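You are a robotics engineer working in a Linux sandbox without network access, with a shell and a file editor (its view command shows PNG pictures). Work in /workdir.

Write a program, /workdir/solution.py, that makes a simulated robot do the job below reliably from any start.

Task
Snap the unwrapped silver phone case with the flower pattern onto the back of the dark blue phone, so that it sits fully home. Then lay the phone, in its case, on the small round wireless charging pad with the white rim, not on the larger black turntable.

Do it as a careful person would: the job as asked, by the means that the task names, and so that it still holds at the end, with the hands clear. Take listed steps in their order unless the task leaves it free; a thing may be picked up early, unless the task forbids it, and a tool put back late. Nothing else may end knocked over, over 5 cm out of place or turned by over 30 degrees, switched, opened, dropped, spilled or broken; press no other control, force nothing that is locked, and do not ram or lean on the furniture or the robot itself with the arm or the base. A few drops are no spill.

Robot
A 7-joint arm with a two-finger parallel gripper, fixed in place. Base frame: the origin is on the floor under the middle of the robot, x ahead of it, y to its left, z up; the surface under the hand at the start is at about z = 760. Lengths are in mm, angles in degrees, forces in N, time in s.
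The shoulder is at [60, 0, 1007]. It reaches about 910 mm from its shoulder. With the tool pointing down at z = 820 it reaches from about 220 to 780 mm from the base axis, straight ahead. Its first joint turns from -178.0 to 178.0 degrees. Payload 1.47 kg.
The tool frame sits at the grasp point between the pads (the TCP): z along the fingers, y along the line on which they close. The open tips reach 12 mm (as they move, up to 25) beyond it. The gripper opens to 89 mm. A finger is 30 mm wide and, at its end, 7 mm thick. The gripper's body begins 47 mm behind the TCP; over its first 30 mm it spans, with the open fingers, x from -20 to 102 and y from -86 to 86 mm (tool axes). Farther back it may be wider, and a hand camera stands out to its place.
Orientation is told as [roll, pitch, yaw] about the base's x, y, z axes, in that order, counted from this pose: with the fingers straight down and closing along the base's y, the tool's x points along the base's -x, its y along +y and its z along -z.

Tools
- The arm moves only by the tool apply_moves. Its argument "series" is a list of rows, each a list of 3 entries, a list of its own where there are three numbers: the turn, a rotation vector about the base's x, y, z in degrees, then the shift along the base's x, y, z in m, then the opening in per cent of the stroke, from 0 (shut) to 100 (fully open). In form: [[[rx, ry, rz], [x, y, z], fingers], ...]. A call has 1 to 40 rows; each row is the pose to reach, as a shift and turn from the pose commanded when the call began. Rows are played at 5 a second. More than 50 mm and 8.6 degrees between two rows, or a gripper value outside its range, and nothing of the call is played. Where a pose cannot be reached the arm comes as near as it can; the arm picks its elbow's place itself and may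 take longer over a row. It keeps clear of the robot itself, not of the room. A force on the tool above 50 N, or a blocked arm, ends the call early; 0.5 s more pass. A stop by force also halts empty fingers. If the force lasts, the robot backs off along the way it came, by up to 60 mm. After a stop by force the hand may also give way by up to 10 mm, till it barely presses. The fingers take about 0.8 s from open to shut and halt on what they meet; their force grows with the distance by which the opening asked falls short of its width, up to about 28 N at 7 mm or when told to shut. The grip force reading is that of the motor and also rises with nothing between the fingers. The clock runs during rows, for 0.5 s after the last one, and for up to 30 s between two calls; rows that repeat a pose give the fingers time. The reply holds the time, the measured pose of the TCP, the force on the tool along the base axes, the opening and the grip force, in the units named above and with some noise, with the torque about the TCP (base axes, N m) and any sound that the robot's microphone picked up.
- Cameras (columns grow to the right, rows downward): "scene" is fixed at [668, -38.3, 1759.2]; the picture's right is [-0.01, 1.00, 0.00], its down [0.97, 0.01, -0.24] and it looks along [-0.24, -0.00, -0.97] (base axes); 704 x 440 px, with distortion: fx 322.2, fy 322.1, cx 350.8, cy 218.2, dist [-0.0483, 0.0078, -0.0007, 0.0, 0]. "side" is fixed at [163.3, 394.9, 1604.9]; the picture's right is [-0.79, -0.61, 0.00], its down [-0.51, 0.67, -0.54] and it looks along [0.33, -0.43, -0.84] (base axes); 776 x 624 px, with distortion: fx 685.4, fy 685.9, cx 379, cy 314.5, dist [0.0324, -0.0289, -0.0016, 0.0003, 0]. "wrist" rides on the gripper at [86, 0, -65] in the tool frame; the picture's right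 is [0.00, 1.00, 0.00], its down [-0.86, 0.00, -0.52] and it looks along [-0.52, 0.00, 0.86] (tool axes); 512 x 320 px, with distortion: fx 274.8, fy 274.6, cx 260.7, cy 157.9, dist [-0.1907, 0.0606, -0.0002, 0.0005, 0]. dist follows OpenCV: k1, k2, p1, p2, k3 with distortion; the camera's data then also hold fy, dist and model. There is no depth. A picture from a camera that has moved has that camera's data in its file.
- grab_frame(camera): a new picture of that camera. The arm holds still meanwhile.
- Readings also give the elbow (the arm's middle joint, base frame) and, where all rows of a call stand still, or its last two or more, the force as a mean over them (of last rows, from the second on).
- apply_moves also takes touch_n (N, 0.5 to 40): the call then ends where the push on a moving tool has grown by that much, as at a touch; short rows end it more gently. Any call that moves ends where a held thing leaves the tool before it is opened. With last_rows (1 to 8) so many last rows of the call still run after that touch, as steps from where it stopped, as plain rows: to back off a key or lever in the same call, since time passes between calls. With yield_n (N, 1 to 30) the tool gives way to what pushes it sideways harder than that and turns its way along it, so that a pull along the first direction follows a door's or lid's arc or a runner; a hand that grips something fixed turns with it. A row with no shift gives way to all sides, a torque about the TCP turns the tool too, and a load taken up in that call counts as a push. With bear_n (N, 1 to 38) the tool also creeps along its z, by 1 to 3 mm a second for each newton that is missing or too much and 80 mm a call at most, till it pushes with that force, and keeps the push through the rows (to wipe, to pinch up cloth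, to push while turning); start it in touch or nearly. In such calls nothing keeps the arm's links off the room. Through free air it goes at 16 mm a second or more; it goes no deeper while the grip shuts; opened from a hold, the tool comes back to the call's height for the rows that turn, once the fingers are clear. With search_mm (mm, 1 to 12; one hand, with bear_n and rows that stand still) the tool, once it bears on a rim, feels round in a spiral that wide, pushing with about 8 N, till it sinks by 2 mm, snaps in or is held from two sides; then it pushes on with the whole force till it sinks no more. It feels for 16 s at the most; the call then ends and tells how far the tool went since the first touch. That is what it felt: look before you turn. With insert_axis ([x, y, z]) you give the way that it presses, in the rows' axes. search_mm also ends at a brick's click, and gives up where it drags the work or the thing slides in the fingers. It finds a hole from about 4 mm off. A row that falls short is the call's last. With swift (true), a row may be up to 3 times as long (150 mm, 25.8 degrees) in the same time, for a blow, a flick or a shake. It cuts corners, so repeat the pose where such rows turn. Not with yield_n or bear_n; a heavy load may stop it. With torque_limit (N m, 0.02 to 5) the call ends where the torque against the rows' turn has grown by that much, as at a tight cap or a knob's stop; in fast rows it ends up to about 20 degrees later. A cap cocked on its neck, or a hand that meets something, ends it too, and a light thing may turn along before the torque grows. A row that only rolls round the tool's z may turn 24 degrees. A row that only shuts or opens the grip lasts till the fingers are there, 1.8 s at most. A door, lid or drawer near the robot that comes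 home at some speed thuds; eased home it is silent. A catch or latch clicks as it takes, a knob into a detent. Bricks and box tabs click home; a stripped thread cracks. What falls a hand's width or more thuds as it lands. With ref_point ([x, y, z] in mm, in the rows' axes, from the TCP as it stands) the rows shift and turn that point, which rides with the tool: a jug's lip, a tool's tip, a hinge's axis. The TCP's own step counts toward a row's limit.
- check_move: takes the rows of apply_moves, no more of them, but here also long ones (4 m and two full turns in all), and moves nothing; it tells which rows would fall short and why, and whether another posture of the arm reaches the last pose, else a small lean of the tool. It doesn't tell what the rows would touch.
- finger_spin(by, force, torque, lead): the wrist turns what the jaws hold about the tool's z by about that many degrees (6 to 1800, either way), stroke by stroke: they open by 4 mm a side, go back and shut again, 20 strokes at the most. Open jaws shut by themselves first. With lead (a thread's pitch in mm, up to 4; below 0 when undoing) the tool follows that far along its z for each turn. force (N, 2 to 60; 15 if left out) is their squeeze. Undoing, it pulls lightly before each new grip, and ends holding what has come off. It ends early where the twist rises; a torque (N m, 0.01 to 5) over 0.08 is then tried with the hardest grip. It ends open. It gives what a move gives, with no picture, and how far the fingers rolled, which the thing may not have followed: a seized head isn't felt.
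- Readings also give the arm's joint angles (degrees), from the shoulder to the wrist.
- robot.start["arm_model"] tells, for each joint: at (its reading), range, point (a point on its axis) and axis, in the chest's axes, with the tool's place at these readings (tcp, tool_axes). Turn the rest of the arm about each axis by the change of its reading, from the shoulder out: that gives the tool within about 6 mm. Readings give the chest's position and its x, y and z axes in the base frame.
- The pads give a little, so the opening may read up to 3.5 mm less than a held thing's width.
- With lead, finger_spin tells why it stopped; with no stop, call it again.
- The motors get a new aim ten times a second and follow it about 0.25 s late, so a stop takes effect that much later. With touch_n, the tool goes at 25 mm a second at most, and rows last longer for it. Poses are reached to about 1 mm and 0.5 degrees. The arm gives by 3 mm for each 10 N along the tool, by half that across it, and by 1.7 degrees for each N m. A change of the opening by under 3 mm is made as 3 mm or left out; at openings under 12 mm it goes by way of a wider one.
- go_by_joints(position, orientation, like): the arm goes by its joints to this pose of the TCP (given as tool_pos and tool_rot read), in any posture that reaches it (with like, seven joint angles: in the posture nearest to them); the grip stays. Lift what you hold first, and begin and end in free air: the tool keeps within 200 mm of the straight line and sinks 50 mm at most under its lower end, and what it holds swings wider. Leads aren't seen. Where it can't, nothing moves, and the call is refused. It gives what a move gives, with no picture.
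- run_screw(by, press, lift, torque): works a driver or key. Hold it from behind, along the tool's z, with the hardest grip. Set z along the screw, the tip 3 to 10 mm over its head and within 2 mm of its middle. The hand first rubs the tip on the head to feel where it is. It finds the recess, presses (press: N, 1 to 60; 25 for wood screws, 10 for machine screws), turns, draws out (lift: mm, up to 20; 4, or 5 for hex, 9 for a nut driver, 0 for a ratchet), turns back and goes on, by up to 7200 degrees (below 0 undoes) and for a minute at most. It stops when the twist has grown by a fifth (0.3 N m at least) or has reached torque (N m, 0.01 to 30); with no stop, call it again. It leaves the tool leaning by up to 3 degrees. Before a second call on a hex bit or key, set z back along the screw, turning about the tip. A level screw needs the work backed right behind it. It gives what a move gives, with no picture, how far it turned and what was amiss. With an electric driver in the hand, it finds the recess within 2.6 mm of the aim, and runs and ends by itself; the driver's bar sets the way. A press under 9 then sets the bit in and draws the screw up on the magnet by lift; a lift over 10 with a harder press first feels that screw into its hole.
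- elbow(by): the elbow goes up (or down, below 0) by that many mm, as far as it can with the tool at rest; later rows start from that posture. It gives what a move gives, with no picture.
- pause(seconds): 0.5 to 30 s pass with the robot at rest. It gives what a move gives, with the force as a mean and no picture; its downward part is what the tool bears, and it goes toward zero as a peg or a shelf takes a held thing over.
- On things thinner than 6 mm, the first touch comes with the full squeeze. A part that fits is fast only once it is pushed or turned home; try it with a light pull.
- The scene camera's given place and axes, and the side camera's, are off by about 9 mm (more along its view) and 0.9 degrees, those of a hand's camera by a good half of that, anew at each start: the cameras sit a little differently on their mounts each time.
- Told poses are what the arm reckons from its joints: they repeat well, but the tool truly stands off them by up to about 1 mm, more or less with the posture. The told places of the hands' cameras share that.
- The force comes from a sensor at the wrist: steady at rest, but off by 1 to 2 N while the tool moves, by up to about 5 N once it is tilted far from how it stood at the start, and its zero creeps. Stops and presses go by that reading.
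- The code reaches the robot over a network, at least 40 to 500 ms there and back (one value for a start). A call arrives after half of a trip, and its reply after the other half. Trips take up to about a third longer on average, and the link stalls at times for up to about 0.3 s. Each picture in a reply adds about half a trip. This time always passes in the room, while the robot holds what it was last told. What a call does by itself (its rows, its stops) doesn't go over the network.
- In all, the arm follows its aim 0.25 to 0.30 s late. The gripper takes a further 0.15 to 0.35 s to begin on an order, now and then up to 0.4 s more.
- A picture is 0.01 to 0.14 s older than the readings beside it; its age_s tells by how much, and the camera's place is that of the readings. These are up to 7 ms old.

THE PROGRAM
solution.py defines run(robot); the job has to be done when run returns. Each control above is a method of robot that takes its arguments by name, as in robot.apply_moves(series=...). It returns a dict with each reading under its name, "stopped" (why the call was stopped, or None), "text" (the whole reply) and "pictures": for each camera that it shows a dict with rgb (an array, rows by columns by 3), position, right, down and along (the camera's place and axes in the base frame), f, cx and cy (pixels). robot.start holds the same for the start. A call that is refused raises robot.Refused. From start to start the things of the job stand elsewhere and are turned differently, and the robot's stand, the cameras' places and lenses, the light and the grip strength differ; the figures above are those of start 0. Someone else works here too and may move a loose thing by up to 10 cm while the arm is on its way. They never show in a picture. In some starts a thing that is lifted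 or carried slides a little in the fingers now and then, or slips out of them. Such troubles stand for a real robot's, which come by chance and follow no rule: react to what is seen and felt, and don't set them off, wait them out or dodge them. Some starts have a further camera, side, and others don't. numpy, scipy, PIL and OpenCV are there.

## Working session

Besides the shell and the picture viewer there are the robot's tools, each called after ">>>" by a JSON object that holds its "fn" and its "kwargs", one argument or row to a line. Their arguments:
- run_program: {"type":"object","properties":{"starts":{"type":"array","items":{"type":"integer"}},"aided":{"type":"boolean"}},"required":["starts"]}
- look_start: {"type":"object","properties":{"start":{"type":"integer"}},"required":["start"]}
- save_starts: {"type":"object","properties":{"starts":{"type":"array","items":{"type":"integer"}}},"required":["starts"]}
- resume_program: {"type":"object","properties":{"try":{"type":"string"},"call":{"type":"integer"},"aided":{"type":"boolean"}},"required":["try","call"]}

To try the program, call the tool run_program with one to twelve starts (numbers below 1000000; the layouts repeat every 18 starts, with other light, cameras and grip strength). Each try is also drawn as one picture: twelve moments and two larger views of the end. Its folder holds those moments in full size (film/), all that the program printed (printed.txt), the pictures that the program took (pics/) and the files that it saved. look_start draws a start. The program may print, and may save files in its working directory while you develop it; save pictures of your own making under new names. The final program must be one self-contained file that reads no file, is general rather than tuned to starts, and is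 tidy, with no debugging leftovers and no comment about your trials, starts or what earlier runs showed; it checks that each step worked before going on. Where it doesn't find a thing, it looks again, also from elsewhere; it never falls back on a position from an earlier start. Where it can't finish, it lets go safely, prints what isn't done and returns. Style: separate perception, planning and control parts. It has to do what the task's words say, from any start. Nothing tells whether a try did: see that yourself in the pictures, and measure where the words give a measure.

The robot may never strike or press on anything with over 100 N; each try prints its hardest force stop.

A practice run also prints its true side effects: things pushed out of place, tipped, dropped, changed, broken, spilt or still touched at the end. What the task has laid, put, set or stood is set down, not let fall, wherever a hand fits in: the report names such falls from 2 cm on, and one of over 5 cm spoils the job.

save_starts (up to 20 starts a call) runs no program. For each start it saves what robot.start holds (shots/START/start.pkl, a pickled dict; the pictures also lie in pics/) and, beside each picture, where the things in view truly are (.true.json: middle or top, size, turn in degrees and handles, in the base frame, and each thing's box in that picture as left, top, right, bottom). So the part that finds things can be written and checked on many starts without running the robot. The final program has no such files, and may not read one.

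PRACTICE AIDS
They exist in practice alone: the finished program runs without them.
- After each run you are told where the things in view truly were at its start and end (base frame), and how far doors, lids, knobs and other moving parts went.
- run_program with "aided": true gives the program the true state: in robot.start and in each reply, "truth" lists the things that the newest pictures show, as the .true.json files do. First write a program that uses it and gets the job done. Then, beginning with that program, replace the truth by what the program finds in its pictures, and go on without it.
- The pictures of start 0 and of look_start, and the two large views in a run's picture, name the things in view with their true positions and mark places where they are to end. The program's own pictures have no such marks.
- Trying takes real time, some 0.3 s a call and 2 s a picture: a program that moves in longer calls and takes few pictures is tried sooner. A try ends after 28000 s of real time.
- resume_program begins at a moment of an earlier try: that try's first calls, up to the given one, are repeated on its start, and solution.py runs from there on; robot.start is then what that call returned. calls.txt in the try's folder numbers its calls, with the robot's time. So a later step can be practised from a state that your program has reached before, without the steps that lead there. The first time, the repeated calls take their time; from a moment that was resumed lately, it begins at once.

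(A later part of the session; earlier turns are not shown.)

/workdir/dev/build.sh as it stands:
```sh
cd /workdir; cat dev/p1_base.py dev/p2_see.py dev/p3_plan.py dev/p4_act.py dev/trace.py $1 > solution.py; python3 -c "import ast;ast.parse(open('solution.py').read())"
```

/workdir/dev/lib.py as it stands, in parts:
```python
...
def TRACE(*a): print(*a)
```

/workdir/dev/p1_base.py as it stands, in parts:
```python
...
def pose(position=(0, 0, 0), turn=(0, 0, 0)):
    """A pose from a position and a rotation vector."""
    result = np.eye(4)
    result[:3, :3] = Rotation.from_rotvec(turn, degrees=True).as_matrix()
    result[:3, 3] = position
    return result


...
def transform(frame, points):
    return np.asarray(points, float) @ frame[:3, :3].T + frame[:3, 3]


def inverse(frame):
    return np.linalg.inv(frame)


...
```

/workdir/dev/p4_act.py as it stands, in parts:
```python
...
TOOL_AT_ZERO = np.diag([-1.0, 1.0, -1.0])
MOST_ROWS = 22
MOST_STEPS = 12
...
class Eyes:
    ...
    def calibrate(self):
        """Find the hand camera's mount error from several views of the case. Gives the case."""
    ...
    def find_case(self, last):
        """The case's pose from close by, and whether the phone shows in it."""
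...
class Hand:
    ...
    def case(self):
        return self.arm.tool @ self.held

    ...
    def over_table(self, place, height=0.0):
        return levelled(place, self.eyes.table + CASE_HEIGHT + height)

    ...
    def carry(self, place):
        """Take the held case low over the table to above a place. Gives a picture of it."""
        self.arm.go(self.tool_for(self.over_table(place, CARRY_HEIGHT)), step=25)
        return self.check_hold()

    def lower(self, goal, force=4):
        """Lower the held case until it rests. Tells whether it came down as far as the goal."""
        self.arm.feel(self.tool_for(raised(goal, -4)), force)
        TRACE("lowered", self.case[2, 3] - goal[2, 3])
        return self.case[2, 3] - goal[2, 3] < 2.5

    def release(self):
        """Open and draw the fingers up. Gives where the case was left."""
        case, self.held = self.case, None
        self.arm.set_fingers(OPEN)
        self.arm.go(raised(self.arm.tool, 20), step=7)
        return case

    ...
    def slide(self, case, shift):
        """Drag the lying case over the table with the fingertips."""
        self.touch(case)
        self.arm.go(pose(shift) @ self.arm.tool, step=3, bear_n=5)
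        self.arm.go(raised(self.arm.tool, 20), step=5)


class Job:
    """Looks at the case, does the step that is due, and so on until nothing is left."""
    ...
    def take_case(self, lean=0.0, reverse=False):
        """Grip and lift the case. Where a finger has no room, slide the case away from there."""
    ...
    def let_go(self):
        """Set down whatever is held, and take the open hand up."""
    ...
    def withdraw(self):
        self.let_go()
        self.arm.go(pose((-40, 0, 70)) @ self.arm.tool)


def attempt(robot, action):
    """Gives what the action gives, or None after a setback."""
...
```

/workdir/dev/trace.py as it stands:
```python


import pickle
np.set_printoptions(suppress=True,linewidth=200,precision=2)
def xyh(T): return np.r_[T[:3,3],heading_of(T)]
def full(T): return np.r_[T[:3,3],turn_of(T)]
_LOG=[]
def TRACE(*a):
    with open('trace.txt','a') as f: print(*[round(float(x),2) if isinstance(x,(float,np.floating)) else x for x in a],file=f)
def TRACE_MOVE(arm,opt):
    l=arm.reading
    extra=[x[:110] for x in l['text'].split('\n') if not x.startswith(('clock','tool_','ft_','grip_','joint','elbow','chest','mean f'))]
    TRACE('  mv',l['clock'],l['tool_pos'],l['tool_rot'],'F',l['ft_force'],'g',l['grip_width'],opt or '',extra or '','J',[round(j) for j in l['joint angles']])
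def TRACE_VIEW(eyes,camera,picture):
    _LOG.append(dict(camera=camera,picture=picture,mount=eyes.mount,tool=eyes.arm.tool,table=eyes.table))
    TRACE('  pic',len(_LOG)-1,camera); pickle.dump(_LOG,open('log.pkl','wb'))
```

>>> {"fn": "run_program", "kwargs": {
  "starts": [1,6,7,10,11,12]
}}

```text
start 1: the program ran to its end; ended at 134 s after 86 calls; force stops 0; side effects: none; picture: runs/013_start1/film.png
truly, at the start (base frame, mm): phone middle [414.0, 344.0, 765.0], turned -124.0 degrees; charging pad top [850.0, 30.0, 769.0], turned -90.0 degrees; phone power key middle [472.0, 354.0, 764.0], slid to -0.0 (shut 0.0, open 1.0); silver flower phone case middle [420.0, 0.0, 766.0], turned -90.0 degrees
truly, at the end (base frame, mm): phone middle [849.0, 30.0, 774.0], turned -88.0 degrees; charging pad top [850.0, 30.0, 769.0], turned -90.0 degrees; silver flower phone case middle [849.0, 30.0, 775.0], turned -88.0 degrees; wireless charging pad middle [850.0, 30.0, 764.0], turned -90.0 degrees; phone power key middle [891.0, 72.0, 773.0], slid to -0.0 (shut 0.0, open 1.0); turntable platter middle [810.0, -145.0, 796.0], turned to -0.0 degrees (shut 0.0, open 360.0); wireless charging pad plug middle [1004.0, 30.0, 880.0], turned -90.0 degrees; wireless charging pad cord middle [966.0, 32.0, 786.0]; display turntable middle [810.0, -145.0, 775.0], turned -90.0 degrees; display turntable plug middle [1004.0, -145.0, 880.0], turned -90.0 degrees; display turntable cord middle [961.0, -142.0, 785.0]; microfibre cloth middle [594.0, -202.0, 761.0], its own corners [[518.0, -136.0, 761.0], [529.0, -274.0, 761.0], [666.0, -267.0, 761.0], [655.0, -130.0, 761.0]], 100% lying open; clear argyle phone case middle [925.0, 309.0, 766.0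], turned -88.0 degrees; empty case bag middle [919.0, 307.0, 760.0]; printer 1 key middle [766.0, -308.0, 813.0], slid to -0.0 (shut 0.0, open 2.0); printer 4 key middle [741.0, -308.0, 813.0], slid to -0.0 (shut 0.0, open 2.0)
truly, parts that move: phone power key slides from 0 (shut) to 1 (open) mm: -0 at the start, -0 to -0 on the way, -0 at the end; turntable power key slides from 0 (shut) to 2 (open) mm: -0 at the start, -0 to -0 on the way, -0 at the end; spray pump slides from 0 (shut) to 6 (open) mm: -0 at the start, -0 to -0 on the way, -0 at the end; turntable platter turns from 0 (shut) to 360 (open) degrees: -0 at the start, -0 to -0 on the way, -0 at the end; printer 7 key slides from 0 (shut) to 2 (open) mm: -0 at the start, -0 to -0 on the way, -0 at the end; printer 4 key slides from 0 (shut) to 2 (open) mm: -0 at the start, -0 to -0 on the way, -0 at the end; printer 8 key slides from 0 (shut) to 2 (open) mm: -0 at the start, -0 to -0 on the way, -0 at the end; printer 1 key slides from 0 (shut) to 2 (open) mm: -0 at the start, -0 to -0 on the way, -0 at the end
Done: the case is snapped on and the phone lies on the charging pad.

start 6: the program ran to its end; ended at 142 s after 88 calls; force stops 0; side effects: none; picture: runs/013_start6/film.png
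truly, at the start (base frame, mm): phone middle [285.0, 310.0, 765.0], turned -120.0 degrees; charging pad top [800.0, 80.0, 769.0], turned -90.0 degrees; silver flower phone case middle [370.0, 50.0, 766.0], turned -90.0 degrees
truly, at the end (base frame, mm): phone middle [799.0, 81.0, 774.0], turned -84.0 degrees; charging pad top [800.0, 80.0, 769.0], turned -90.0 degrees; silver flower phone case middle [799.0, 81.0, 775.0], turned -84.0 degrees; wireless charging pad middle [800.0, 80.0, 764.0], turned -90.0 degrees; wireless charging pad plug middle [954.0, 80.0, 880.0], turned -90.0 degrees; wireless charging pad cord middle [916.0, 82.0, 786.0]; turntable platter middle [760.0, -95.0, 796.0], turned to -0.0 degrees (shut 0.0, open 360.0); display turntable middle [760.0, -95.0, 775.0], turned -90.0 degrees; display turntable plug middle [954.0, -95.0, 880.0], turned -90.0 degrees; display turntable cord middle [911.0, -92.0, 785.0]; clear argyle phone case middle [875.0, 359.0, 766.0], turned -88.0 degrees; empty case bag middle [869.0, 357.0, 760.0]; microfibre cloth middle [544.0, -152.0, 761.0], its own corners [[468.0, -86.0, 761.0], [479.0, -224.0, 761.0], [616.0, -217.0, 761.0], [605.0, -80.0, 761.0]], 100% lying open; printer 1 key middle [716.0, -258.0, 813.0], slid to -0.0 (shut 0.0, open 2.0); printer 4 key middle [691.0, -258.0, 813.0], slid to -0.0 (shut 0.0, open 2.0); red flower phone case middle [716.0, 408.0, 767.0], turned -84.0 degrees
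truly, parts that move: turntable power key slides from 0 (shut) to 2 (open) mm: -0 at the start, -0 to -0 on the way, -0 at the end; spray pump slides from 0 (shut) to 6 (open) mm: -0 at the start, -0 to -0 on the way, -0 at the end; turntable platter turns from 0 (shut) to 360 (open) degrees: -0 at the start, -0 to -0 on the way, -0 at the end; printer 7 key slides from 0 (shut) to 2 (open) mm: -0 at the start, -0 to -0 on the way, -0 at the end; printer 4 key slides from 0 (shut) to 2 (open) mm: -0 at the start, -0 to -0 on the way, -0 at the end; printer 8 key slides from 0 (shut) to 2 (open) mm: -0 at the start, -0 to -0 on the way, -0 at the end; volume up key slides from 0 (shut) to 1 (open) mm: -0 at the start, -0 to -0 on the way, -0 at the end; volume down key slides from 0 (shut) to 1 (open) mm: -0 at the start, -0 to -0 on the way, -0 at the end
Done: the case is snapped on and the phone lies on the charging pad.

start 7: the program ran to its end; ended at 109 s after 84 calls; force stops 0; side effects: none; picture: runs/013_start7/film.png
truly, at the start (base frame, mm): phone middle [347.0, 281.0, 765.0], turned -78.0 degrees; charging pad top [800.0, 80.0, 769.0], turned -90.0 degrees; silver flower phone case middle [370.0, 50.0, 766.0], turned -90.0 degrees; microfibre cloth middle [544.0, -152.0, 761.0], its own corners [[468.0, -86.0, 761.0], [479.0, -224.0, 761.0], [616.0, -217.0, 761.0], [605.0, -80.0, 761.0]], 100% lying open; phone power key middle [381.0, 330.0, 764.0], slid to -0.0 (shut 0.0, open 1.0); turntable power key middle [682.0, -95.0, 776.0], slid to -0.0 (shut 0.0, open 2.0); turntable platter middle [760.0, -95.0, 796.0], turned to -0.0 degrees (shut 0.0, open 360.0); display turntable middle [760.0, -95.0, 775.0], turned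 -90.0 degrees; spray pump middle [525.0, -335.0, 891.0], slid to -0.0 (shut 0.0, open 6.0); wireless charging pad middle [800.0, 80.0, 764.0], turned -90.0 degrees; printer 7 key middle [666.0, -258.0, 813.0], slid to -0.0 (shut 0.0, open 2.0)
truly, at the end (base frame, mm): phone middle [801.0, 80.0, 774.0], turned -84.0 degrees; charging pad top [800.0, 80.0, 769.0], turned -90.0 degrees; silver flower phone case middle [801.0, 80.0, 775.0], turned -84.0 degrees; wireless charging pad middle [800.0, 80.0, 764.0], turned -90.0 degrees; phone power key middle [840.0, 125.0, 773.0], slid to -0.0 (shut 0.0, open 1.0); wireless charging pad plug middle [954.0, 80.0, 880.0], turned -90.0 degrees; wireless charging pad cord middle [916.0, 82.0, 786.0]; turntable platter middle [760.0, -95.0, 796.0], turned to -0.0 degrees (shut 0.0, open 360.0); display turntable middle [760.0, -95.0, 775.0], turned -90.0 degrees; turntable power key middle [682.0, -95.0, 776.0], slid to -0.0 (shut 0.0, open 2.0); display turntable plug middle [954.0, -95.0, 880.0], turned -90.0 degrees; display turntable cord middle [911.0, -92.0, 785.0]; clear argyle phone case middle [875.0, 359.0, 766.0], turned -88.0 degrees; empty case bag middle [869.0, 357.0, 760.0]; microfibre cloth middle [544.0, -152.0, 761.0], its own corners [[468.0, -86.0, 761.0], [479.0, -224.0, 761.0], [616.0, -217.0, 761.0], [605.0, -80.0, 761.0]], 100% lying open; printer 1 key middle [716.0, -258.0, 813.0], slid to -0.0 (shut 0.0, open 2.0)
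truly, parts that move: phone power key slides from 0 (shut) to 1 (open) mm: -0 at the start, -0 to -0 on the way, -0 at the end; turntable power key slides from 0 (shut) to 2 (open) mm: -0 at the start, -0 to -0 on the way, -0 at the end; turntable platter turns from 0 (shut) to 360 (open) degrees: -0 at the start, -0 to -0 on the way, -0 at the end; spray pump slides from 0 (shut) to 6 (open) mm: -0 at the start, -0 to -0 on the way, -0 at the end; printer 7 key slides from 0 (shut) to 2 (open) mm: -0 at the start, -0 to -0 on the way, -0 at the end; printer 4 key slides from 0 (shut) to 2 (open) mm: -0 at the start, -0 to -0 on the way, -0 at the end; printer 8 key slides from 0 (shut) to 2 (open) mm: -0 at the start, -0 to -0 on the way, -0 at the end; volume down key slides from 0 (shut) to 1 (open) mm: -0 at the start, -0 to -0 on the way, -0 at the end
Done: the case is snapped on and the phone lies on the charging pad.

start 10: the program ran to its end; ended at 132 s after 86 calls; force stops 0; side effects: none; picture: runs/013_start10/film.png
truly, at the start (base frame, mm): phone middle [437.0, 328.0, 765.0], turned -123.0 degrees; charging pad top [800.0, 80.0, 769.0], turned -90.0 degrees; spray pump middle [525.0, -335.0, 891.0], slid to -0.0 (shut 0.0, open 6.0); screen cleaner spray middle [525.0, -335.0, 819.0], turned -90.0 degrees; microfibre cloth middle [544.0, -152.0, 761.0], its own corners [[468.0, -86.0, 761.0], [479.0, -224.0, 761.0], [616.0, -217.0, 761.0], [605.0, -80.0, 761.0]], 100% lying open; printer 7 key middle [666.0, -258.0, 813.0], slid to -0.0 (shut 0.0, open 2.0); printer 8 key middle [666.0, -286.0, 813.0], slid to -0.0 (shut 0.0, open 2.0); printer 9 key middle [666.0, -314.0, 813.0], slid to -0.0 (shut 0.0, open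 2.0); printer print key middle [666.0, -342.0, 813.0], slid to -0.0 (shut 0.0, open 2.0); printer 4 key middle [691.0, -258.0, 813.0], slid to -0.0 (shut 0.0, open 2.0); printer 5 key middle [691.0, -286.0, 813.0], slid to -0.0 (shut 0.0, open 2.0); printer 6 key middle [691.0, -314.0, 813.0], slid to -0.0 (shut 0.0, open 2.0); printer 0 key middle [691.0, -342.0, 813.0], slid to -0.0 (shut 0.0, open 2.0); printer 1 key middle [716.0, -258.0, 813.0], slid to -0.0 (shut 0.0, open 2.0); printer 2 key middle [716.0, -286.0, 813.0], slid to -0.0 (shut 0.0, open 2.0); printer 3 key middle [716.0, -314.0, 813.0], slid to -0.0 (shut 0.0, open 2.0)
truly, at the end (base frame, mm): phone middle [801.0, 81.0, 774.0], turned -84.0 degrees; charging pad top [800.0, 80.0, 769.0], turned -90.0 degrees; silver flower phone case middle [801.0, 81.0, 775.0], turned -84.0 degrees; wireless charging pad middle [800.0, 80.0, 764.0], turned -90.0 degrees; wireless charging pad plug middle [954.0, 80.0, 880.0], turned -90.0 degrees; wireless charging pad cord middle [916.0, 82.0, 786.0]; turntable platter middle [760.0, -95.0, 796.0], turned to -0.0 degrees (shut 0.0, open 360.0); display turntable middle [760.0, -95.0, 775.0], turned -90.0 degrees; turntable power key middle [682.0, -95.0, 776.0], slid to -0.0 (shut 0.0, open 2.0); display turntable plug middle [954.0, -95.0, 880.0], turned -90.0 degrees; display turntable cord middle [911.0, -92.0, 785.0]; clear argyle phone case middle [875.0, 359.0, 766.0], turned -88.0 degrees; empty case bag middle [869.0, 357.0, 760.0]; microfibre cloth middle [544.0, -152.0, 761.0], its own corners [[468.0, -86.0, 761.0], [479.0, -224.0, 761.0], [616.0, -217.0, 761.0], [605.0, -80.0, 761.0]], 100% lying open; printer 1 key middle [716.0, -258.0, 813.0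], slid to -0.0 (shut 0.0, open 2.0); printer 4 key middle [691.0, -258.0, 813.0], slid to -0.0 (shut 0.0, open 2.0)
truly, parts that move: spray pump slides from 0 (shut) to 6 (open) mm: -0 at the start, -0 to -0 on the way, -0 at the end; printer 7 key slides from 0 (shut) to 2 (open) mm: -0 at the start, -0 to -0 on the way, -0 at the end; printer 8 key slides from 0 (shut) to 2 (open) mm: -0 at the start, -0 to -0 on the way, -0 at the end; printer 9 key slides from 0 (shut) to 2 (open) mm: -0 at the start, -0 to -0 on the way, -0 at the end; printer print key slides from 0 (shut) to 2 (open) mm: -0 at the start, -0 to -0 on the way, -0 at the end; printer 4 key slides from 0 (shut) to 2 (open) mm: -0 at the start, -0 to -0 on the way, -0 at the end; printer 5 key slides from 0 (shut) to 2 (open) mm: -0 at the start, -0 to -0 on the way, -0 at the end; printer 6 key slides from 0 (shut) to 2 (open) mm: -0 at the start, -0 to -0 on the way, -0 at the end
Done: the case is snapped on and the phone lies on the charging pad.

start 11: the program ran to its end; ended at 131 s after 86 calls; force stops 0; side effects: none; picture: runs/013_start11/film.png
truly, at the start (base frame, mm): phone middle [249.0, 246.0, 765.0], turned -172.0 degrees; charging pad top [800.0, 30.0, 769.0], turned -90.0 degrees; red flower phone case middle [716.0, 358.0, 767.0], turned -84.0 degrees; red flower case bag middle [713.0, 357.0, 767.0]; silver flower phone case middle [370.0, 0.0, 766.0], turned -90.0 degrees; black dragon phone case middle [726.0, 473.0, 767.0], turned -87.0 degrees; black dragon case bag middle [724.0, 473.0, 766.0]
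truly, at the end (base frame, mm): phone middle [800.0, 31.0, 774.0], turned 93.0 degrees; charging pad top [800.0, 30.0, 769.0], turned -90.0 degrees; silver flower phone case middle [800.0, 31.0, 775.0], turned 93.0 degrees; wireless charging pad middle [800.0, 30.0, 764.0], turned -90.0 degrees; wireless charging pad plug middle [954.0, 30.0, 880.0], turned -90.0 degrees; wireless charging pad cord middle [916.0, 32.0, 786.0]; turntable platter middle [760.0, -145.0, 796.0], turned to -0.0 degrees (shut 0.0, open 360.0); display turntable middle [760.0, -145.0, 775.0], turned -90.0 degrees; display turntable plug middle [954.0, -145.0, 880.0], turned -90.0 degrees; display turntable cord middle [911.0, -142.0, 785.0]; clear argyle phone case middle [875.0, 309.0, 766.0], turned -88.0 degrees; empty case bag middle [869.0, 307.0, 760.0]; microfibre cloth middle [544.0, -202.0, 761.0], its own corners [[468.0, -136.0, 761.0], [479.0, -274.0, 761.0], [616.0, -267.0, 761.0], [605.0, -130.0, 761.0]], 100% lying open; printer 1 key middle [716.0, -308.0, 813.0], slid to -0.0 (shut 0.0, open 2.0); printer 4 key middle [691.0, -308.0, 813.0], slid to -0.0 (shut 0.0, open 2.0); red flower phone case middle [716.0, 358.0, 767.0], turned -84.0 degrees
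truly, parts that move: turntable power key slides from 0 (shut) to 2 (open) mm: -0 at the start, -0 to -0 on the way, -0 at the end; spray pump slides from 0 (shut) to 6 (open) mm: -0 at the start, -0 to -0 on the way, -0 at the end; turntable platter turns from 0 (shut) to 360 (open) degrees: -0 at the start, -0 to -0 on the way, -0 at the end; printer 7 key slides from 0 (shut) to 2 (open) mm: -0 at the start, -0 to -0 on the way, -0 at the end; printer 4 key slides from 0 (shut) to 2 (open) mm: -0 at the start, -0 to -0 on the way, -0 at the end; printer 8 key slides from 0 (shut) to 2 (open) mm: -0 at the start, -0 to -0 on the way, -0 at the end; phone power key slides from 0 (shut) to 1 (open) mm: -0 at the start, -0 to -0 on the way, -0 at the end; printer 1 key slides from 0 (shut) to 2 (open) mm: -0 at the start, -0 to -0 on the way, -0 at the end
Done: the case is snapped on and the phone lies on the charging pad.

start 12: the program ran to its end; ended at 134 s after 91 calls; force stops 0; side effects: none; picture: runs/013_start12/film.png
truly, at the start (base frame, mm): phone middle [507.0, 261.0, 765.0], turned 49.0 degrees; charging pad top [800.0, 80.0, 769.0], turned -90.0 degrees; spray pump middle [525.0, -335.0, 891.0], slid to -0.0 (shut 0.0, open 6.0); screen cleaner spray middle [525.0, -335.0, 819.0], turned -90.0 degrees; microfibre cloth middle [544.0, -152.0, 761.0], its own corners [[468.0, -86.0, 761.0], [479.0, -224.0, 761.0], [616.0, -217.0, 761.0], [605.0, -80.0, 761.0]], 100% lying open; printer 7 key middle [666.0, -258.0, 813.0], slid to -0.0 (shut 0.0, open 2.0); printer 8 key middle [666.0, -286.0, 813.0], slid to -0.0 (shut 0.0, open 2.0); printer 9 key middle [666.0, -314.0, 813.0], slid to -0.0 (shut 0.0, open 2.0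); printer 4 key middle [691.0, -258.0, 813.0], slid to -0.0 (shut 0.0, open 2.0); printer 5 key middle [691.0, -286.0, 813.0], slid to -0.0 (shut 0.0, open 2.0); printer print key middle [666.0, -342.0, 813.0], slid to -0.0 (shut 0.0, open 2.0); printer 6 key middle [691.0, -314.0, 813.0], slid to -0.0 (shut 0.0, open 2.0); printer 1 key middle [716.0, -258.0, 813.0], slid to -0.0 (shut 0.0, open 2.0); printer 0 key middle [691.0, -342.0, 813.0], slid to -0.0 (shut 0.0, open 2.0); printer 2 key middle [716.0, -286.0, 813.0], slid to -0.0 (shut 0.0, open 2.0); printer 3 key middle [716.0, -314.0, 813.0], slid to -0.0 (shut 0.0, open 2.0)
truly, at the end (base frame, mm): phone middle [800.0, 81.0, 774.0], turned 97.0 degrees; charging pad top [800.0, 80.0, 769.0], turned -90.0 degrees; silver flower phone case middle [800.0, 81.0, 775.0], turned 97.0 degrees; wireless charging pad middle [800.0, 80.0, 764.0], turned -90.0 degrees; wireless charging pad plug middle [954.0, 80.0, 880.0], turned -90.0 degrees; turntable platter middle [760.0, -95.0, 796.0], turned to -0.0 degrees (shut 0.0, open 360.0); wireless charging pad cord middle [916.0, 82.0, 786.0]; display turntable middle [760.0, -95.0, 775.0], turned -90.0 degrees; turntable power key middle [682.0, -95.0, 776.0], slid to -0.0 (shut 0.0, open 2.0); display turntable plug middle [954.0, -95.0, 880.0], turned -90.0 degrees; display turntable cord middle [911.0, -92.0, 785.0]; clear argyle phone case middle [875.0, 359.0, 766.0], turned -88.0 degrees; empty case bag middle [869.0, 357.0, 760.0]; microfibre cloth middle [544.0, -152.0, 761.0], its own corners [[468.0, -86.0, 761.0], [479.0, -224.0, 761.0], [616.0, -217.0, 761.0], [605.0, -80.0, 761.0]], 100% lying open; printer 1 key middle [716.0, -258.0, 813.0],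 slid to -0.0 (shut 0.0, open 2.0); printer 4 key middle [691.0, -258.0, 813.0], slid to -0.0 (shut 0.0, open 2.0)
truly, parts that move: spray pump slides from 0 (shut) to 6 (open) mm: -0 at the start, -0 to -0 on the way, -0 at the end; printer 7 key slides from 0 (shut) to 2 (open) mm: -0 at the start, -0 to -0 on the way, -0 at the end; printer 8 key slides from 0 (shut) to 2 (open) mm: -0 at the start, -0 to -0 on the way, -0 at the end; printer 9 key slides from 0 (shut) to 2 (open) mm: -0 at the start, -0 to -0 on the way, -0 at the end; printer 4 key slides from 0 (shut) to 2 (open) mm: -0 at the start, -0 to -0 on the way, -0 at the end; printer 5 key slides from 0 (shut) to 2 (open) mm: -0 at the start, -0 to -0 on the way, -0 at the end; printer print key slides from 0 (shut) to 2 (open) mm: -0 at the start, -0 to -0 on the way, -0 at the end; printer 6 key slides from 0 (shut) to 2 (open) mm: -0 at the start, -0 to -0 on the way, -0 at the end
Done: the case is snapped on and the phone lies on the charging pad.
```

```bash
cd /workdir; cat > dev/x_rec.py <<'E'

def rounds(robot, job, n):
    for _ in range(n):
        done = attempt(robot, job.step)
        if done: return True
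        attempt(robot, job.let_go)
def note(s): print('##', s); TRACE('##', s)
def drop_at(job, rel):
    job.case,_ = job.eyes.find_case(job.case)
    job.take_case()
    job.hand.carry(job.phone @ rel)
    job.hand.lower(job.hand.over_table(job.phone @ rel))
    job.case = job.hand.release()
def run(robot):
    job = Job(robot); eyes=job.eyes; hand=job.hand
    job.case = job.free_place = eyes.calibrate()
    note('wrong phone place')
    real = eyes.find_phone
    eyes.find_phone = lambda last: real(last) @ pose((30, 25, 0), (0,0,15))
    rounds(robot, job, 1)
    eyes.find_phone = real
    job.phone = real(job.phone)
    note('askew on phone')
    drop_at(job, pose((15, 30, 0), (0,0,25)))
    rounds(robot, job, 1)
    job.phone = real(job.phone)
    note('against the side')
    drop_at(job, pose((0, -105, 0)))
    job.case,_ = eyes.find_case(job.case)
    gap = -transform(inverse(job.phone), job.case[:3,3])[1] - 84
    hand.slide(job.case, (gap-2)*job.phone[:3,1])
    rounds(robot, job, 2)
    note('unsnapped lift')
    job.pressed = True
    rounds(robot, job, 2)
    note('on the edge of the pad')
    realpad = eyes.find_pad
    true = realpad(None)
    eyes.find_pad = lambda last: true @ pose((-62, 10, 0))
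    rounds(robot, job, 1)
    eyes.find_pad = realpad; job.pad = true
    print(rounds(robot, job, 5))
    job.withdraw()
E
sh dev/build.sh dev/x_rec.py
```

```text
(no output)
```

>>> {"fn": "run_program", "kwargs": {
  "starts": [1]
}}

```text
start 1: the program crashed; ended at 88 s after 50 calls; force stops 0; side effects: case silver is still touched; picture: runs/014_start1/film.png
truly, at the start (base frame, mm): phone middle [414.0, 344.0, 765.0], turned -124.0 degrees; charging pad top [850.0, 30.0, 769.0], turned -90.0 degrees; phone power key middle [472.0, 354.0, 764.0], slid to -0.0 (shut 0.0, open 1.0); silver flower phone case middle [420.0, 0.0, 766.0], turned -90.0 degrees
truly, at the end (base frame, mm): phone middle [418.0, 390.0, 765.0], turned -120.0 degrees; charging pad top [850.0, 30.0, 769.0], turned -90.0 degrees; silver flower phone case middle [445.0, 315.0, 770.0], turned -99.0 degrees; phone power key middle [476.0, 404.0, 764.0], slid to -0.0 (shut 0.0, open 1.0); red flower case bag middle [763.0, 357.0, 767.0]; red flower phone case middle [766.0, 358.0, 767.0], turned -84.0 degrees; black dragon case bag middle [774.0, 473.0, 766.0]; black dragon phone case middle [776.0, 473.0, 767.0], turned -87.0 degrees; red heart case bag middle [763.0, 576.0, 767.0]; red heart phone case middle [766.0, 576.0, 767.0], turned -84.0 degrees; purple star phone case middle [697.0, 667.0, 767.0], turned -88.0 degrees; purple star case bag middle [711.0, 667.0, 766.0]
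truly, parts that move: phone power key slides from 0 (shut) to 1 (open) mm: -0 at the start, -0 to -0 on the way, -0 at the end; turntable power key slides from 0 (shut) to 2 (open) mm: -0 at the start, -0 to -0 on the way, -0 at the end; spray pump slides from 0 (shut) to 6 (open) mm: -0 at the start, -0 to -0 on the way, -0 at the end; turntable platter turns from 0 (shut) to 360 (open) degrees: -0 at the start, -0 to -0 on the way, -0 at the end; printer 7 key slides from 0 (shut) to 2 (open) mm: -0 at the start, -0 to -0 on the way, -0 at the end; printer 4 key slides from 0 (shut) to 2 (open) mm: -0 at the start, -0 to -0 on the way, -0 at the end; printer 8 key slides from 0 (shut) to 2 (open) mm: -0 at the start, -0 to -0 on the way, -0 at the end; volume up key slides from 0 (shut) to 1 (open) mm: -0 at the start, -0 to -0 on the way, -0 at the end
## wrong phone place
Setback: stopped in row 14: the held thing left the tool; the commanded pose is now the measured one.
## askew on phone
Traceback (most recent call last):
  File "solution.py", line 1147, in run
    drop_at(job, pose((15, 30, 0), (0,0,25)))
    ~~~~~~~^^^^^^^^^^^^^^^^^^^^^^^^^^^^^^^^^^
  File "solution.py", line 1134, in drop_at
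    job.hand.carry(job.phone @ rel)
    ~~~~~~~~~~~~~~^^^^^^^^^^^^^^^^^
  File "solution.py", line 910, in carry
    self.arm.go(self.tool_for(self.over_table(place, CARRY_HEIGHT)), step=25)
    ~~~~~~~~~~~^^^^^^^^^^^^^^^^^^^^^^^^^^^^^^^^^^^^^^^^^^^^^^^^^^^^^^^^^^^^^^
  File "solution.py", line 678, in go
    raise Setback(stopped)
<run_path>.Setback: stopped in row 13: the held thing left the tool; the commanded pose is now the measured one
```

```bash
cd /workdir; sed -n '/## wrong/,$p' runs/014_start1/trace.txt | grep -v '^spot\|^  pic\|^load' | sed 's/\[.stopped in row \([0-9]*\): \(.\{22\}\).*\] J/ STOP\1 \2 J/' | cut -c1-175 | sed -n '6,60p'
```

```text
phone 0.68 [414.82 344.   768.75 146.31] 1.0 True
  mv 39.2 [421.5, -0.5, 829.5] [-0.1, -0.4, 179.9] F [-0.1, -0.4, 0.3] g 88.8   J [27, -7, -28, 150, -6, 38, 4]
  mv 40.5 [420.8, 0.1, 794.3] [0.3, -0.1, -179.7] F [-0.2, 0.0, 0.3] g 88.8   J [28, -1, -28, 151, -1, 30, 1]
hover [420.87  -0.42 771.13   0.06   0.2    0.06] 0.17 0.22
  mv 44.4 [420.5, -0.2, 774.6] [-0.2, 0.1, 179.9] F [0.2, 0.0, -0.3] g 88.8 {'touch_n': 5}  J [28, 3, -27, 152, 4, 25, -3]
down [-0.37 -0.22 -0.07  0.2   0.1   0.16]
  mv 47.2 [420.7, -1.2, 775.2] [-0.2, 0.4, 179.9] F [0.8, 0.2, 3.1] g 85.6   J [28, 3, -28, 152, 4, 25, -3]
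  mv 49.4 [420.8, -0.5, 790.3] [-0.2, 0.2, 179.9] F [0.6, -0.4, -0.2] g 85.6   J [28, 0, -28, 152, 0, 28, 0]
held [-0.28  0.41  0.67 -0.09  0.5   0.02] 21 85.6
  mv 53.4 [463.5, 345.6, 792.0] [-0.1, 0.3, 161.5] F [-0.2, -0.1, 0.3] g 85.6   J [52, 26, -12, 114, 8, 40, 54]
held [-0.22 -0.2  -1.23  0.01 -0.02  0.03] 21 85.6
flash [-3.4 -0.8  0. ] 0.03
  mv 57.7 [425.4, 19.2, 796.1] [-0.6, 0.7, 178.7] F [0.3, -0.9, 6.8] g 0.0   STOP14 the held thing left th J [27, -1, -25, 151, 1, 29, 4]
  mv 61.1 [425.3, 19.0, 795.6] [-0.3, 0.9, 178.7] F [-0.1, -0.2, 0.1] g 88.8   J [27, -1, -24, 151, 0, 29, 4]
  mv 62.5 [424.5, 19.8, 813.2] [-0.4, 0.9, 178.7] F [0.5, 0.0, -0.4] g 88.8   J [27, -4, -24, 151, -3, 32, 6]
  mv 63.5 [424.4, 19.7, 824.6] [-0.3, 0.9, 178.7] F [0.2, 0.0, -0.2] g 88.8   J [26, -6, -24, 150, -4, 35, 7]
  mv 66.1 [454.3, 349.1, 863.7] [0.1, 0.1, 161.0] F [0.5, -0.5, 0.2] g 88.8   J [45, 18, -3, 112, 1, 50, 60]
phone 0.67 [414.72 343.96 768.75 146.36] 1.0 True
## askew on phone
  mv 69.6 [424.8, 18.0, 852.2] [-0.4, -0.2, 179.1] F [0.3, -0.3, -0.4] g 88.8   J [27, -10, -25, 148, -6, 42, 8]
  mv 72.6 [430.5, 49.3, 830.8] [0.1, 0.1, 178.1] F [0.3, -0.1, -0.3] g 88.8   J [29, -5, -22, 147, -3, 37, 12]
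case [430.25  48.2  771.27  -0.02   0.22  -2.08]
flash [-2.6 -0.   0. ] -0.18
  mv 74.1 [430.0, 47.9, 830.1] [-0.3, -0.2, 177.5] F [0.5, -0.5, -0.1] g 88.8   J [29, -5, -22, 147, -2, 37, 12]
  mv 75.3 [430.8, 48.2, 794.0] [0.5, -0.3, 178.0] F [0.6, 0.4, -0.5] g 88.8   J [30, 2, -22, 148, 0, 30, 9]
  mv 76.3 [430.2, 48.1, 794.6] [0.0, 0.0, 178.0] F [0.2, -0.1, 0.3] g 88.8   J [29, 1, -22, 149, 1, 30, 9]
hover [430.75  48.39 771.11   0.07   0.24  -2.12] 0.56 0.22
  mv 80.2 [430.6, 48.7, 774.2] [0.0, 0.0, 178.0] F [0.9, 0.0, 0.1] g 88.8 {'touch_n': 5}  J [29, 5, -21, 149, 4, 26, 6]
down [-0.16 -0.31  0.31  0.    0.   -0.12]
  mv 82.6 [430.7, 48.7, 774.7] [0.0, 0.0, 178.1] F [0.9, -0.1, 0.0] g 85.6   J [29, 5, -21, 149, 4, 26, 6]
  mv 83.9 [430.5, 48.8, 791.2] [0.0, 0.0, 178.1] F [0.5, -0.1, -0.3] g 85.6   J [29, 2, -22, 149, 1, 29, 8]
held [-0.12  0.64 -0.36 -0.04  0.21  0.06] 22 85.6
  mv 87.8 [443.4, 338.4, 799.6] [0.4, 0.2, 171.6] F [-1.0, 5.2, 14.2] g 47.2   STOP13 the held thing left th J [50, 22, -9, 118, 4, 40, 47]
```

View /workdir/runs/014_start1/film.png

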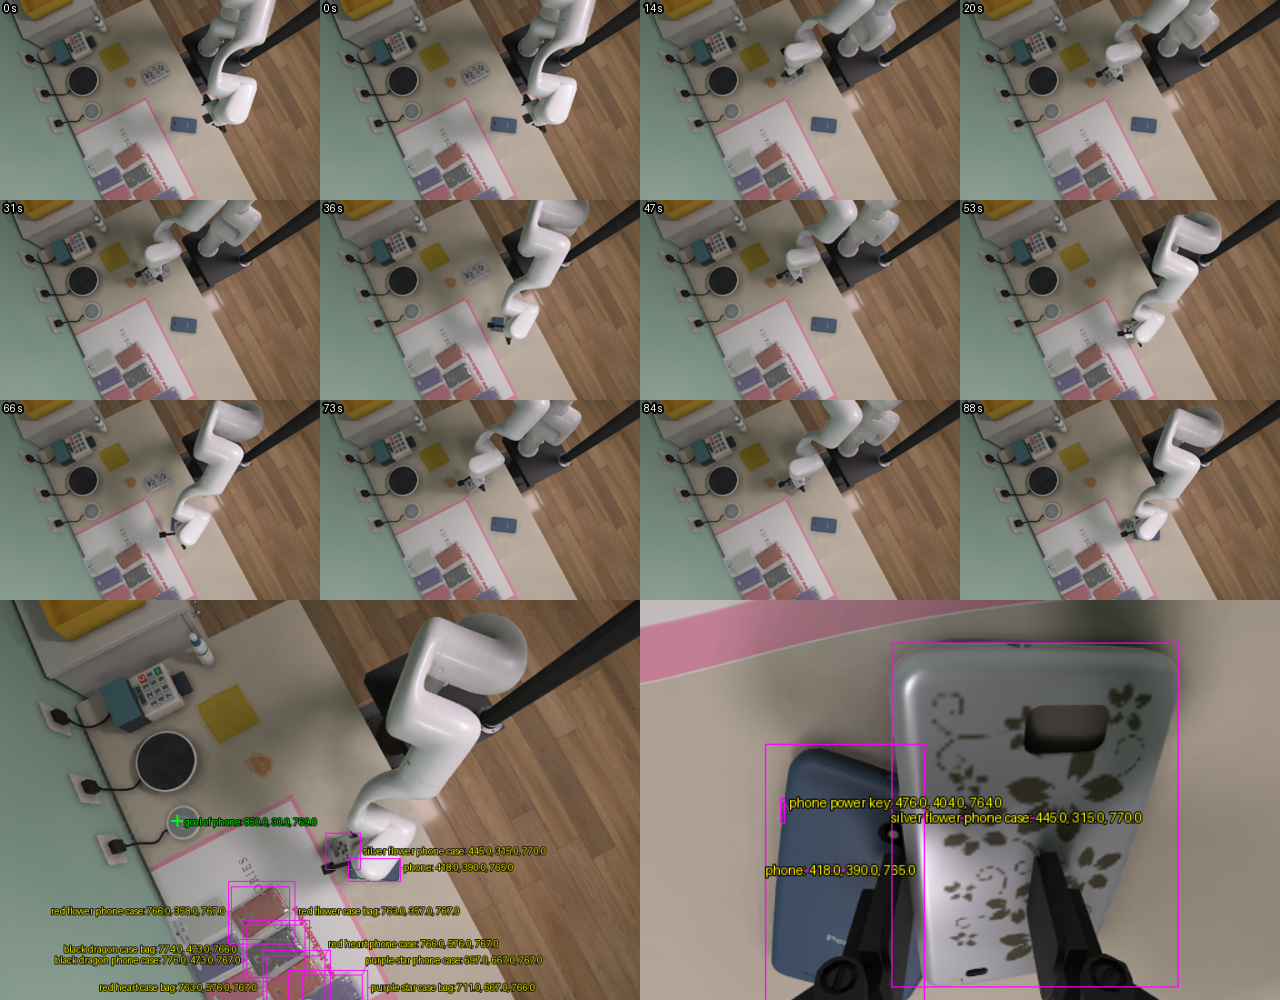

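```bash
cd /workdir; sed -i 's/CARRY_HEIGHT)), step=25)/CARRY_HEIGHT)), step=15)/' dev/p4_act.py; sed -i 's/^MOST_ROWS = 22/MOST_ROWS = 30/' dev/p4_act.py; grep -n 'step=15)' dev/p4_act.py | head -3; python3 - <<'E'
s=open('/workdir/dev/x_rec.py').read()
s=s.replace('''def drop_at(job, rel):
''','''def drop_at(job, rel):
    for _ in range(4):
        try: return drop_at1(job, rel)
        except Setback as e: print('harness', e); job.let_go()
def drop_at1(job, rel):
''')
open('/workdir/dev/x_rec.py','w').write(s)
E
sh dev/build.sh dev/x_rec.py
```

```text
95:    def rise_to(self, z, step=15):
306:        self.arm.go(self.tool_for(self.over_table(place, CARRY_HEIGHT)), step=15)
426:            self.arm.settle(hand.tool_for(raised(seat, 12)), step=15)
```

>>> {"fn": "run_program", "kwargs": {
  "starts": [10]
}}

```text
start 10: the program crashed; ended at 292 s after 195 calls; force stops 0; side effects: none; picture: runs/015_start10/film.png
truly, at the start (base frame, mm): phone middle [437.0, 328.0, 765.0], turned -123.0 degrees; charging pad top [800.0, 80.0, 769.0], turned -90.0 degrees; spray pump middle [525.0, -335.0, 891.0], slid to -0.0 (shut 0.0, open 6.0); screen cleaner spray middle [525.0, -335.0, 819.0], turned -90.0 degrees; microfibre cloth middle [544.0, -152.0, 761.0], its own corners [[468.0, -86.0, 761.0], [479.0, -224.0, 761.0], [616.0, -217.0, 761.0], [605.0, -80.0, 761.0]], 100% lying open; printer 7 key middle [666.0, -258.0, 813.0], slid to -0.0 (shut 0.0, open 2.0); printer 8 key middle [666.0, -286.0, 813.0], slid to -0.0 (shut 0.0, open 2.0); printer 9 key middle [666.0, -314.0, 813.0], slid to -0.0 (shut 0.0, open 2.0); printer print key middle [666.0, -342.0, 813.0], slid to -0.0 (shut 0.0, open 2.0); printer 4 key middle [691.0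, -258.0, 813.0], slid to -0.0 (shut 0.0, open 2.0); printer 5 key middle [691.0, -286.0, 813.0], slid to -0.0 (shut 0.0, open 2.0); printer 6 key middle [691.0, -314.0, 813.0], slid to -0.0 (shut 0.0, open 2.0); printer 0 key middle [691.0, -342.0, 813.0], slid to -0.0 (shut 0.0, open 2.0); printer 1 key middle [716.0, -258.0, 813.0], slid to -0.0 (shut 0.0, open 2.0); printer 2 key middle [716.0, -286.0, 813.0], slid to -0.0 (shut 0.0, open 2.0); printer 3 key middle [716.0, -314.0, 813.0], slid to -0.0 (shut 0.0, open 2.0)
truly, at the end (base frame, mm): phone middle [801.0, 80.0, 774.0], turned -83.0 degrees; charging pad top [800.0, 80.0, 769.0], turned -90.0 degrees; turntable platter middle [760.0, -95.0, 796.0], turned to -0.0 degrees (shut 0.0, open 360.0); turntable power key middle [682.0, -95.0, 776.0], slid to -0.0 (shut 0.0, open 2.0); display turntable middle [760.0, -95.0, 775.0], turned -90.0 degrees; display turntable plug middle [954.0, -95.0, 880.0], turned -90.0 degrees; printer 1 key middle [716.0, -258.0, 813.0], slid to -0.0 (shut 0.0, open 2.0); printer 4 key middle [691.0, -258.0, 813.0], slid to -0.0 (shut 0.0, open 2.0); silver flower phone case middle [801.0, 80.0, 775.0], turned -83.0 degrees; printer 7 key middle [666.0, -258.0, 813.0], slid to -0.0 (shut 0.0, open 2.0); wireless charging pad plug middle [954.0, 80.0, 880.0], turned -90.0 degrees; wireless charging pad middle [800.0, 80.0, 764.0], turned -90.0 degrees; display turntable cord middle [911.0, -92.0, 785.0]; printer 2 key middle [716.0, -286.0, 813.0], slid to -0.0 (shut 0.0, open 2.0); printer 5 key middle [691.0, -286.0, 813.0], slid to -0.0 (shut 0.0, open 2.0); printer 8 key middle [666.0, -286.0, 813.0], slid to -0.0 (shut 0.0, open 2.0)
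truly, parts that move: spray pump slides from 0 (shut) to 6 (open) mm: -0 at the start, -0 to -0 on the way, -0 at the end; printer 7 key slides from 0 (shut) to 2 (open) mm: -0 at the start, -0 to -0 on the way, -0 at the end; printer 8 key slides from 0 (shut) to 2 (open) mm: -0 at the start, -0 to -0 on the way, -0 at the end; printer 9 key slides from 0 (shut) to 2 (open) mm: -0 at the start, -0 to -0 on the way, -0 at the end; printer print key slides from 0 (shut) to 2 (open) mm: -0 at the start, -0 to -0 on the way, -0 at the end; printer 4 key slides from 0 (shut) to 2 (open) mm: -0 at the start, -0 to -0 on the way, -0 at the end; printer 5 key slides from 0 (shut) to 2 (open) mm: -0 at the start, -0 to -0 on the way, -0 at the end; printer 6 key slides from 0 (shut) to 2 (open) mm: -0 at the start, -0 to -0 on the way, -0 at the end
## wrong phone place
Setback: the case does not meet the phone where it was.
## askew on phone
## against the side
## unsnapped lift
## on the edge of the pad
Traceback (most recent call last):
  File "solution.py", line 1165, in run
    true = realpad(None)
  File "solution.py", line 820, in find_pad
    for pad in self.search("pad", last):
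               ~~~~~~~~~~~^^^^^^^^^^^^^
  File "solution.py", line 758, in search
    raise Setback(f"the {thing} is not to be seen")
<run_path>.Setback: the pad is not to be seen
```

```bash
cd /workdir; sed -n '/## wrong/,$p' runs/015_start10/trace.txt | grep -v '^spot\|^  \|^load\|^held\|^hover\|^flash' | cut -c1-110 | head -40;  sed -n '/## against/,/## unsn/p' runs/015_start10/trace.txt | grep -B1 -A1 'bear_n.: 5' | cut -c1-100;  sed -n '/## on the edge/,$p' runs/015_start10/trace.txt | grep -v '^  pic' | cut -c1-150 | head -20
```

```text
## wrong phone place
case [369.99  49.95 771.12  -0.01   0.16  -0.15]
phone 0.68 [437.1  327.79 768.59 146.85] 1.0 True
down [-0.01 -0.03 -0.48  0.1   0.1  -0.09]
lowered 0.36
phone 0.61 [437.16 327.66 768.59 146.86] 0.98 True
## askew on phone
case [371.08  48.62 771.46  -0.11   0.18  -0.29]
down [-0.25 -0.32  0.27 -0.   -0.1  -0.01]
lowered 9.31
case [466.66 345.79 778.65  -3.7    4.34  -8.74]
down [-0.19 -0.02  0.04 -0.    0.15 -0.24]
lowered -0.03
phone 0.66 [437.05 327.43 768.59 -33.31] 1.0 True
## against the side
case [369.87  49.52 771.02  -0.11   0.17  -0.49]
down [ 0.2  -0.03  0.13 -0.2  -0.1  -0.01]
lowered 0.82
case [379.76 239.06 771.56   0.16   0.07 -33.38]
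case [388.2  251.24 771.04   0.16   0.23 -33.16]
phone 0.49 [436.56 327.9  768.59 -33.3 ] 1.0 True
down [-0.47  0.84  0.42 -0.2   0.   -0.04]
lowered 0.94
case [438.17 329.75 772.38   0.14   0.07 -33.25]
pressed 1
## unsnapped lift
case [439.92 330.73 771.     0.17   0.1  -33.19]
pad 0.4 [800.09  79.56 768.59   0.  ]
check every row is in reach
lean 10 True
down [-0.51  0.19  0.24  0.05 -0.3   0.31]
lowered 0.72
case [801.16  79.7  779.83  -0.11   0.17   6.39]
## on the edge of the pad
  mv 157.4 [380.0, 239.1, 796.0] [0.1, 0.0, 146.4] F [-0.4, -0.3, 0.5] g 0.0 {'touch_n': 3} ['stoppe
  mv 159.5 [391.0, 255.1, 795.9] [0.1, 0.1, 146.4] F [-1.3, -1.7, 5.7] g 0.0 {'bear_n': 5}  J [38, 8
  mv 161.1 [391.0, 255.3, 814.0] [0.1, 0.1, 146.4] F [-0.4, 0.2, -0.2] g 0.0   J [38, 5, 0, 139, 0, 
## on the edge of the pad
spot pad [(0.11, array([146.  ,  -8.  , 769.59,   0.  ])), (0.08, array([828.  ,  94.  , 769.59,   0.  ]))]
spot pad [(0.14, array([ 716.  , -344.  ,  769.59,    0.  ])), (0.14, array([ 630.  , -328.  ,  769.59,    0.  ]))]
  mv 270.6 [454.5, -143.0, 1019.6] [0.4, 30.1, 160.3] F [-0.2, 0.0, 0.0] g 88.9   J [-17, -32, -3, 149, -4, 33, 3]
spot pad [(0.08, array([834.  ,  50.  , 769.59,   0.  ])), (0.07, array([820.  , 660.  , 769.59,   0.  ]))]
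spot pad [(0.14, array([ 716.  , -344.  ,  769.59,    0.  ])), (0.13, array([ 626.  , -292.  ,  769.59,    0.  ]))]
spot pad [(0.19, array([ 626.  , -302.  ,  769.59,    0.  ])), (0.11, array([752.  ,  44.  , 769.59,   0.  ]))]
  mv 275.2 [440.4, 177.5, 1019.7] [0.2, 29.8, -155.2] F [0.1, -0.5, 0.0] g 88.9   J [16, -32, 9, 149, 8, 33, -6]
spot pad [(0.14, array([456.  , 374.  , 769.59,   0.  ])), (0.11, array([412.  , 208.  , 769.59,   0.  ]))]
spot pad [(0.15, array([ 710.  , -370.  ,  769.59,    0.  ])), (0.14, array([556.  , -50.  , 769.59,   0.  ]))]
spot pad [(0.06, array([420.  , -16.  , 769.59,   0.  ])), (0.05, array([738.  ,  58.  , 769.59,   0.  ]))]
  mv 280.0 [285.6, 388.6, 1020.3] [-0.2, 30.1, -119.9] F [0.1, -0.1, 0.2] g 88.9   J [39, -27, 20, 144, 18, 32, -13]
spot pad [(0.11, array([240.  , 544.  , 769.59,   0.  ])), (0.11, array([152.  , 684.  , 769.59,   0.  ]))]
spot pad [(0.15, array([268.  , 244.  , 769.59,   0.  ])), (0.14, array([242.  , 210.  , 769.59,   0.  ]))]
spot pad [(0.12, array([168.  , 300.  , 769.59,   0.  ])), (0.06, array([ 84.  , 400.  , 769.59,   0.  ]))]
  mv 285.3 [630.9, 331.0, 1020.2] [0.1, 30.1, -149.9] F [-0.2, -0.1, 0.2] g 88.9   J [21, 16, 10, 100, -5, 34, 3]
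spot pad [(0.15, array([764.  , 626.  , 769.59,   0.  ])), (0.1, array([666.  , 476.  , 769.59,   0.  ]))]
spot pad [(0.14, array([ 630.  , -326.  ,  769.59,    0.  ])), (0.13, array([ 750.  , -344.  ,  769.59,    0.  ]))]
spot pad [(0.06, array([756.  , -16.  , 769.59,   0.  ])), (0.06, array([822.  ,  74.  , 769.59,   0.  ]))]
  mv 290.1 [717.2, -57.9, 1019.5] [-0.3, 29.8, 174.9] F [0.0, -0.4, 0.1] g 88.9   J [0, 16, -5, 100, 3, 34, -2]
```

```bash
cd /workdir; python3 - <<'E'
s=open('/workdir/dev/x_rec.py').read()
a=s.index('def run(')
s=s[:a]+'''def run(robot):
    job = Job(robot); eyes=job.eyes; hand=job.hand
    job.case = job.free_place = eyes.calibrate()
    real = eyes.find_phone
    job.phone = real(None)
    note('reversed on phone')
    drop_at(job, pose((0, 0, 0), (0,0,180)))
    rounds(robot, job, 1)
    job.phone = real(job.phone)
    note('against the side')
    drop_at(job, pose((0, -105, 0)))
    job.case,_ = eyes.find_case(job.case)
    hand.slide(job.case, 32*job.phone[:3,1])
    rounds(robot, job, 1)
    for _ in range(3):
        job.case, inside = eyes.find_case(job.case)
        if inside: break
        rounds(robot, job, 1)
    note('unsnapped lift')
    job.pressed = True
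    rounds(robot, job, 2)
    note('on the edge of the pad')
    realpad = eyes.find_pad
    true = realpad(None)
    eyes.find_pad = lambda last: true @ pose((-62, 10, 0))
    rounds(robot, job, 1)
    eyes.find_pad = realpad; job.pad = true
    print(rounds(robot, job, 5))
    job.withdraw()
'''
open('/workdir/dev/x_rec.py','w').write(s)
E
sh dev/build.sh dev/x_rec.py
```

```text
(no output)
```

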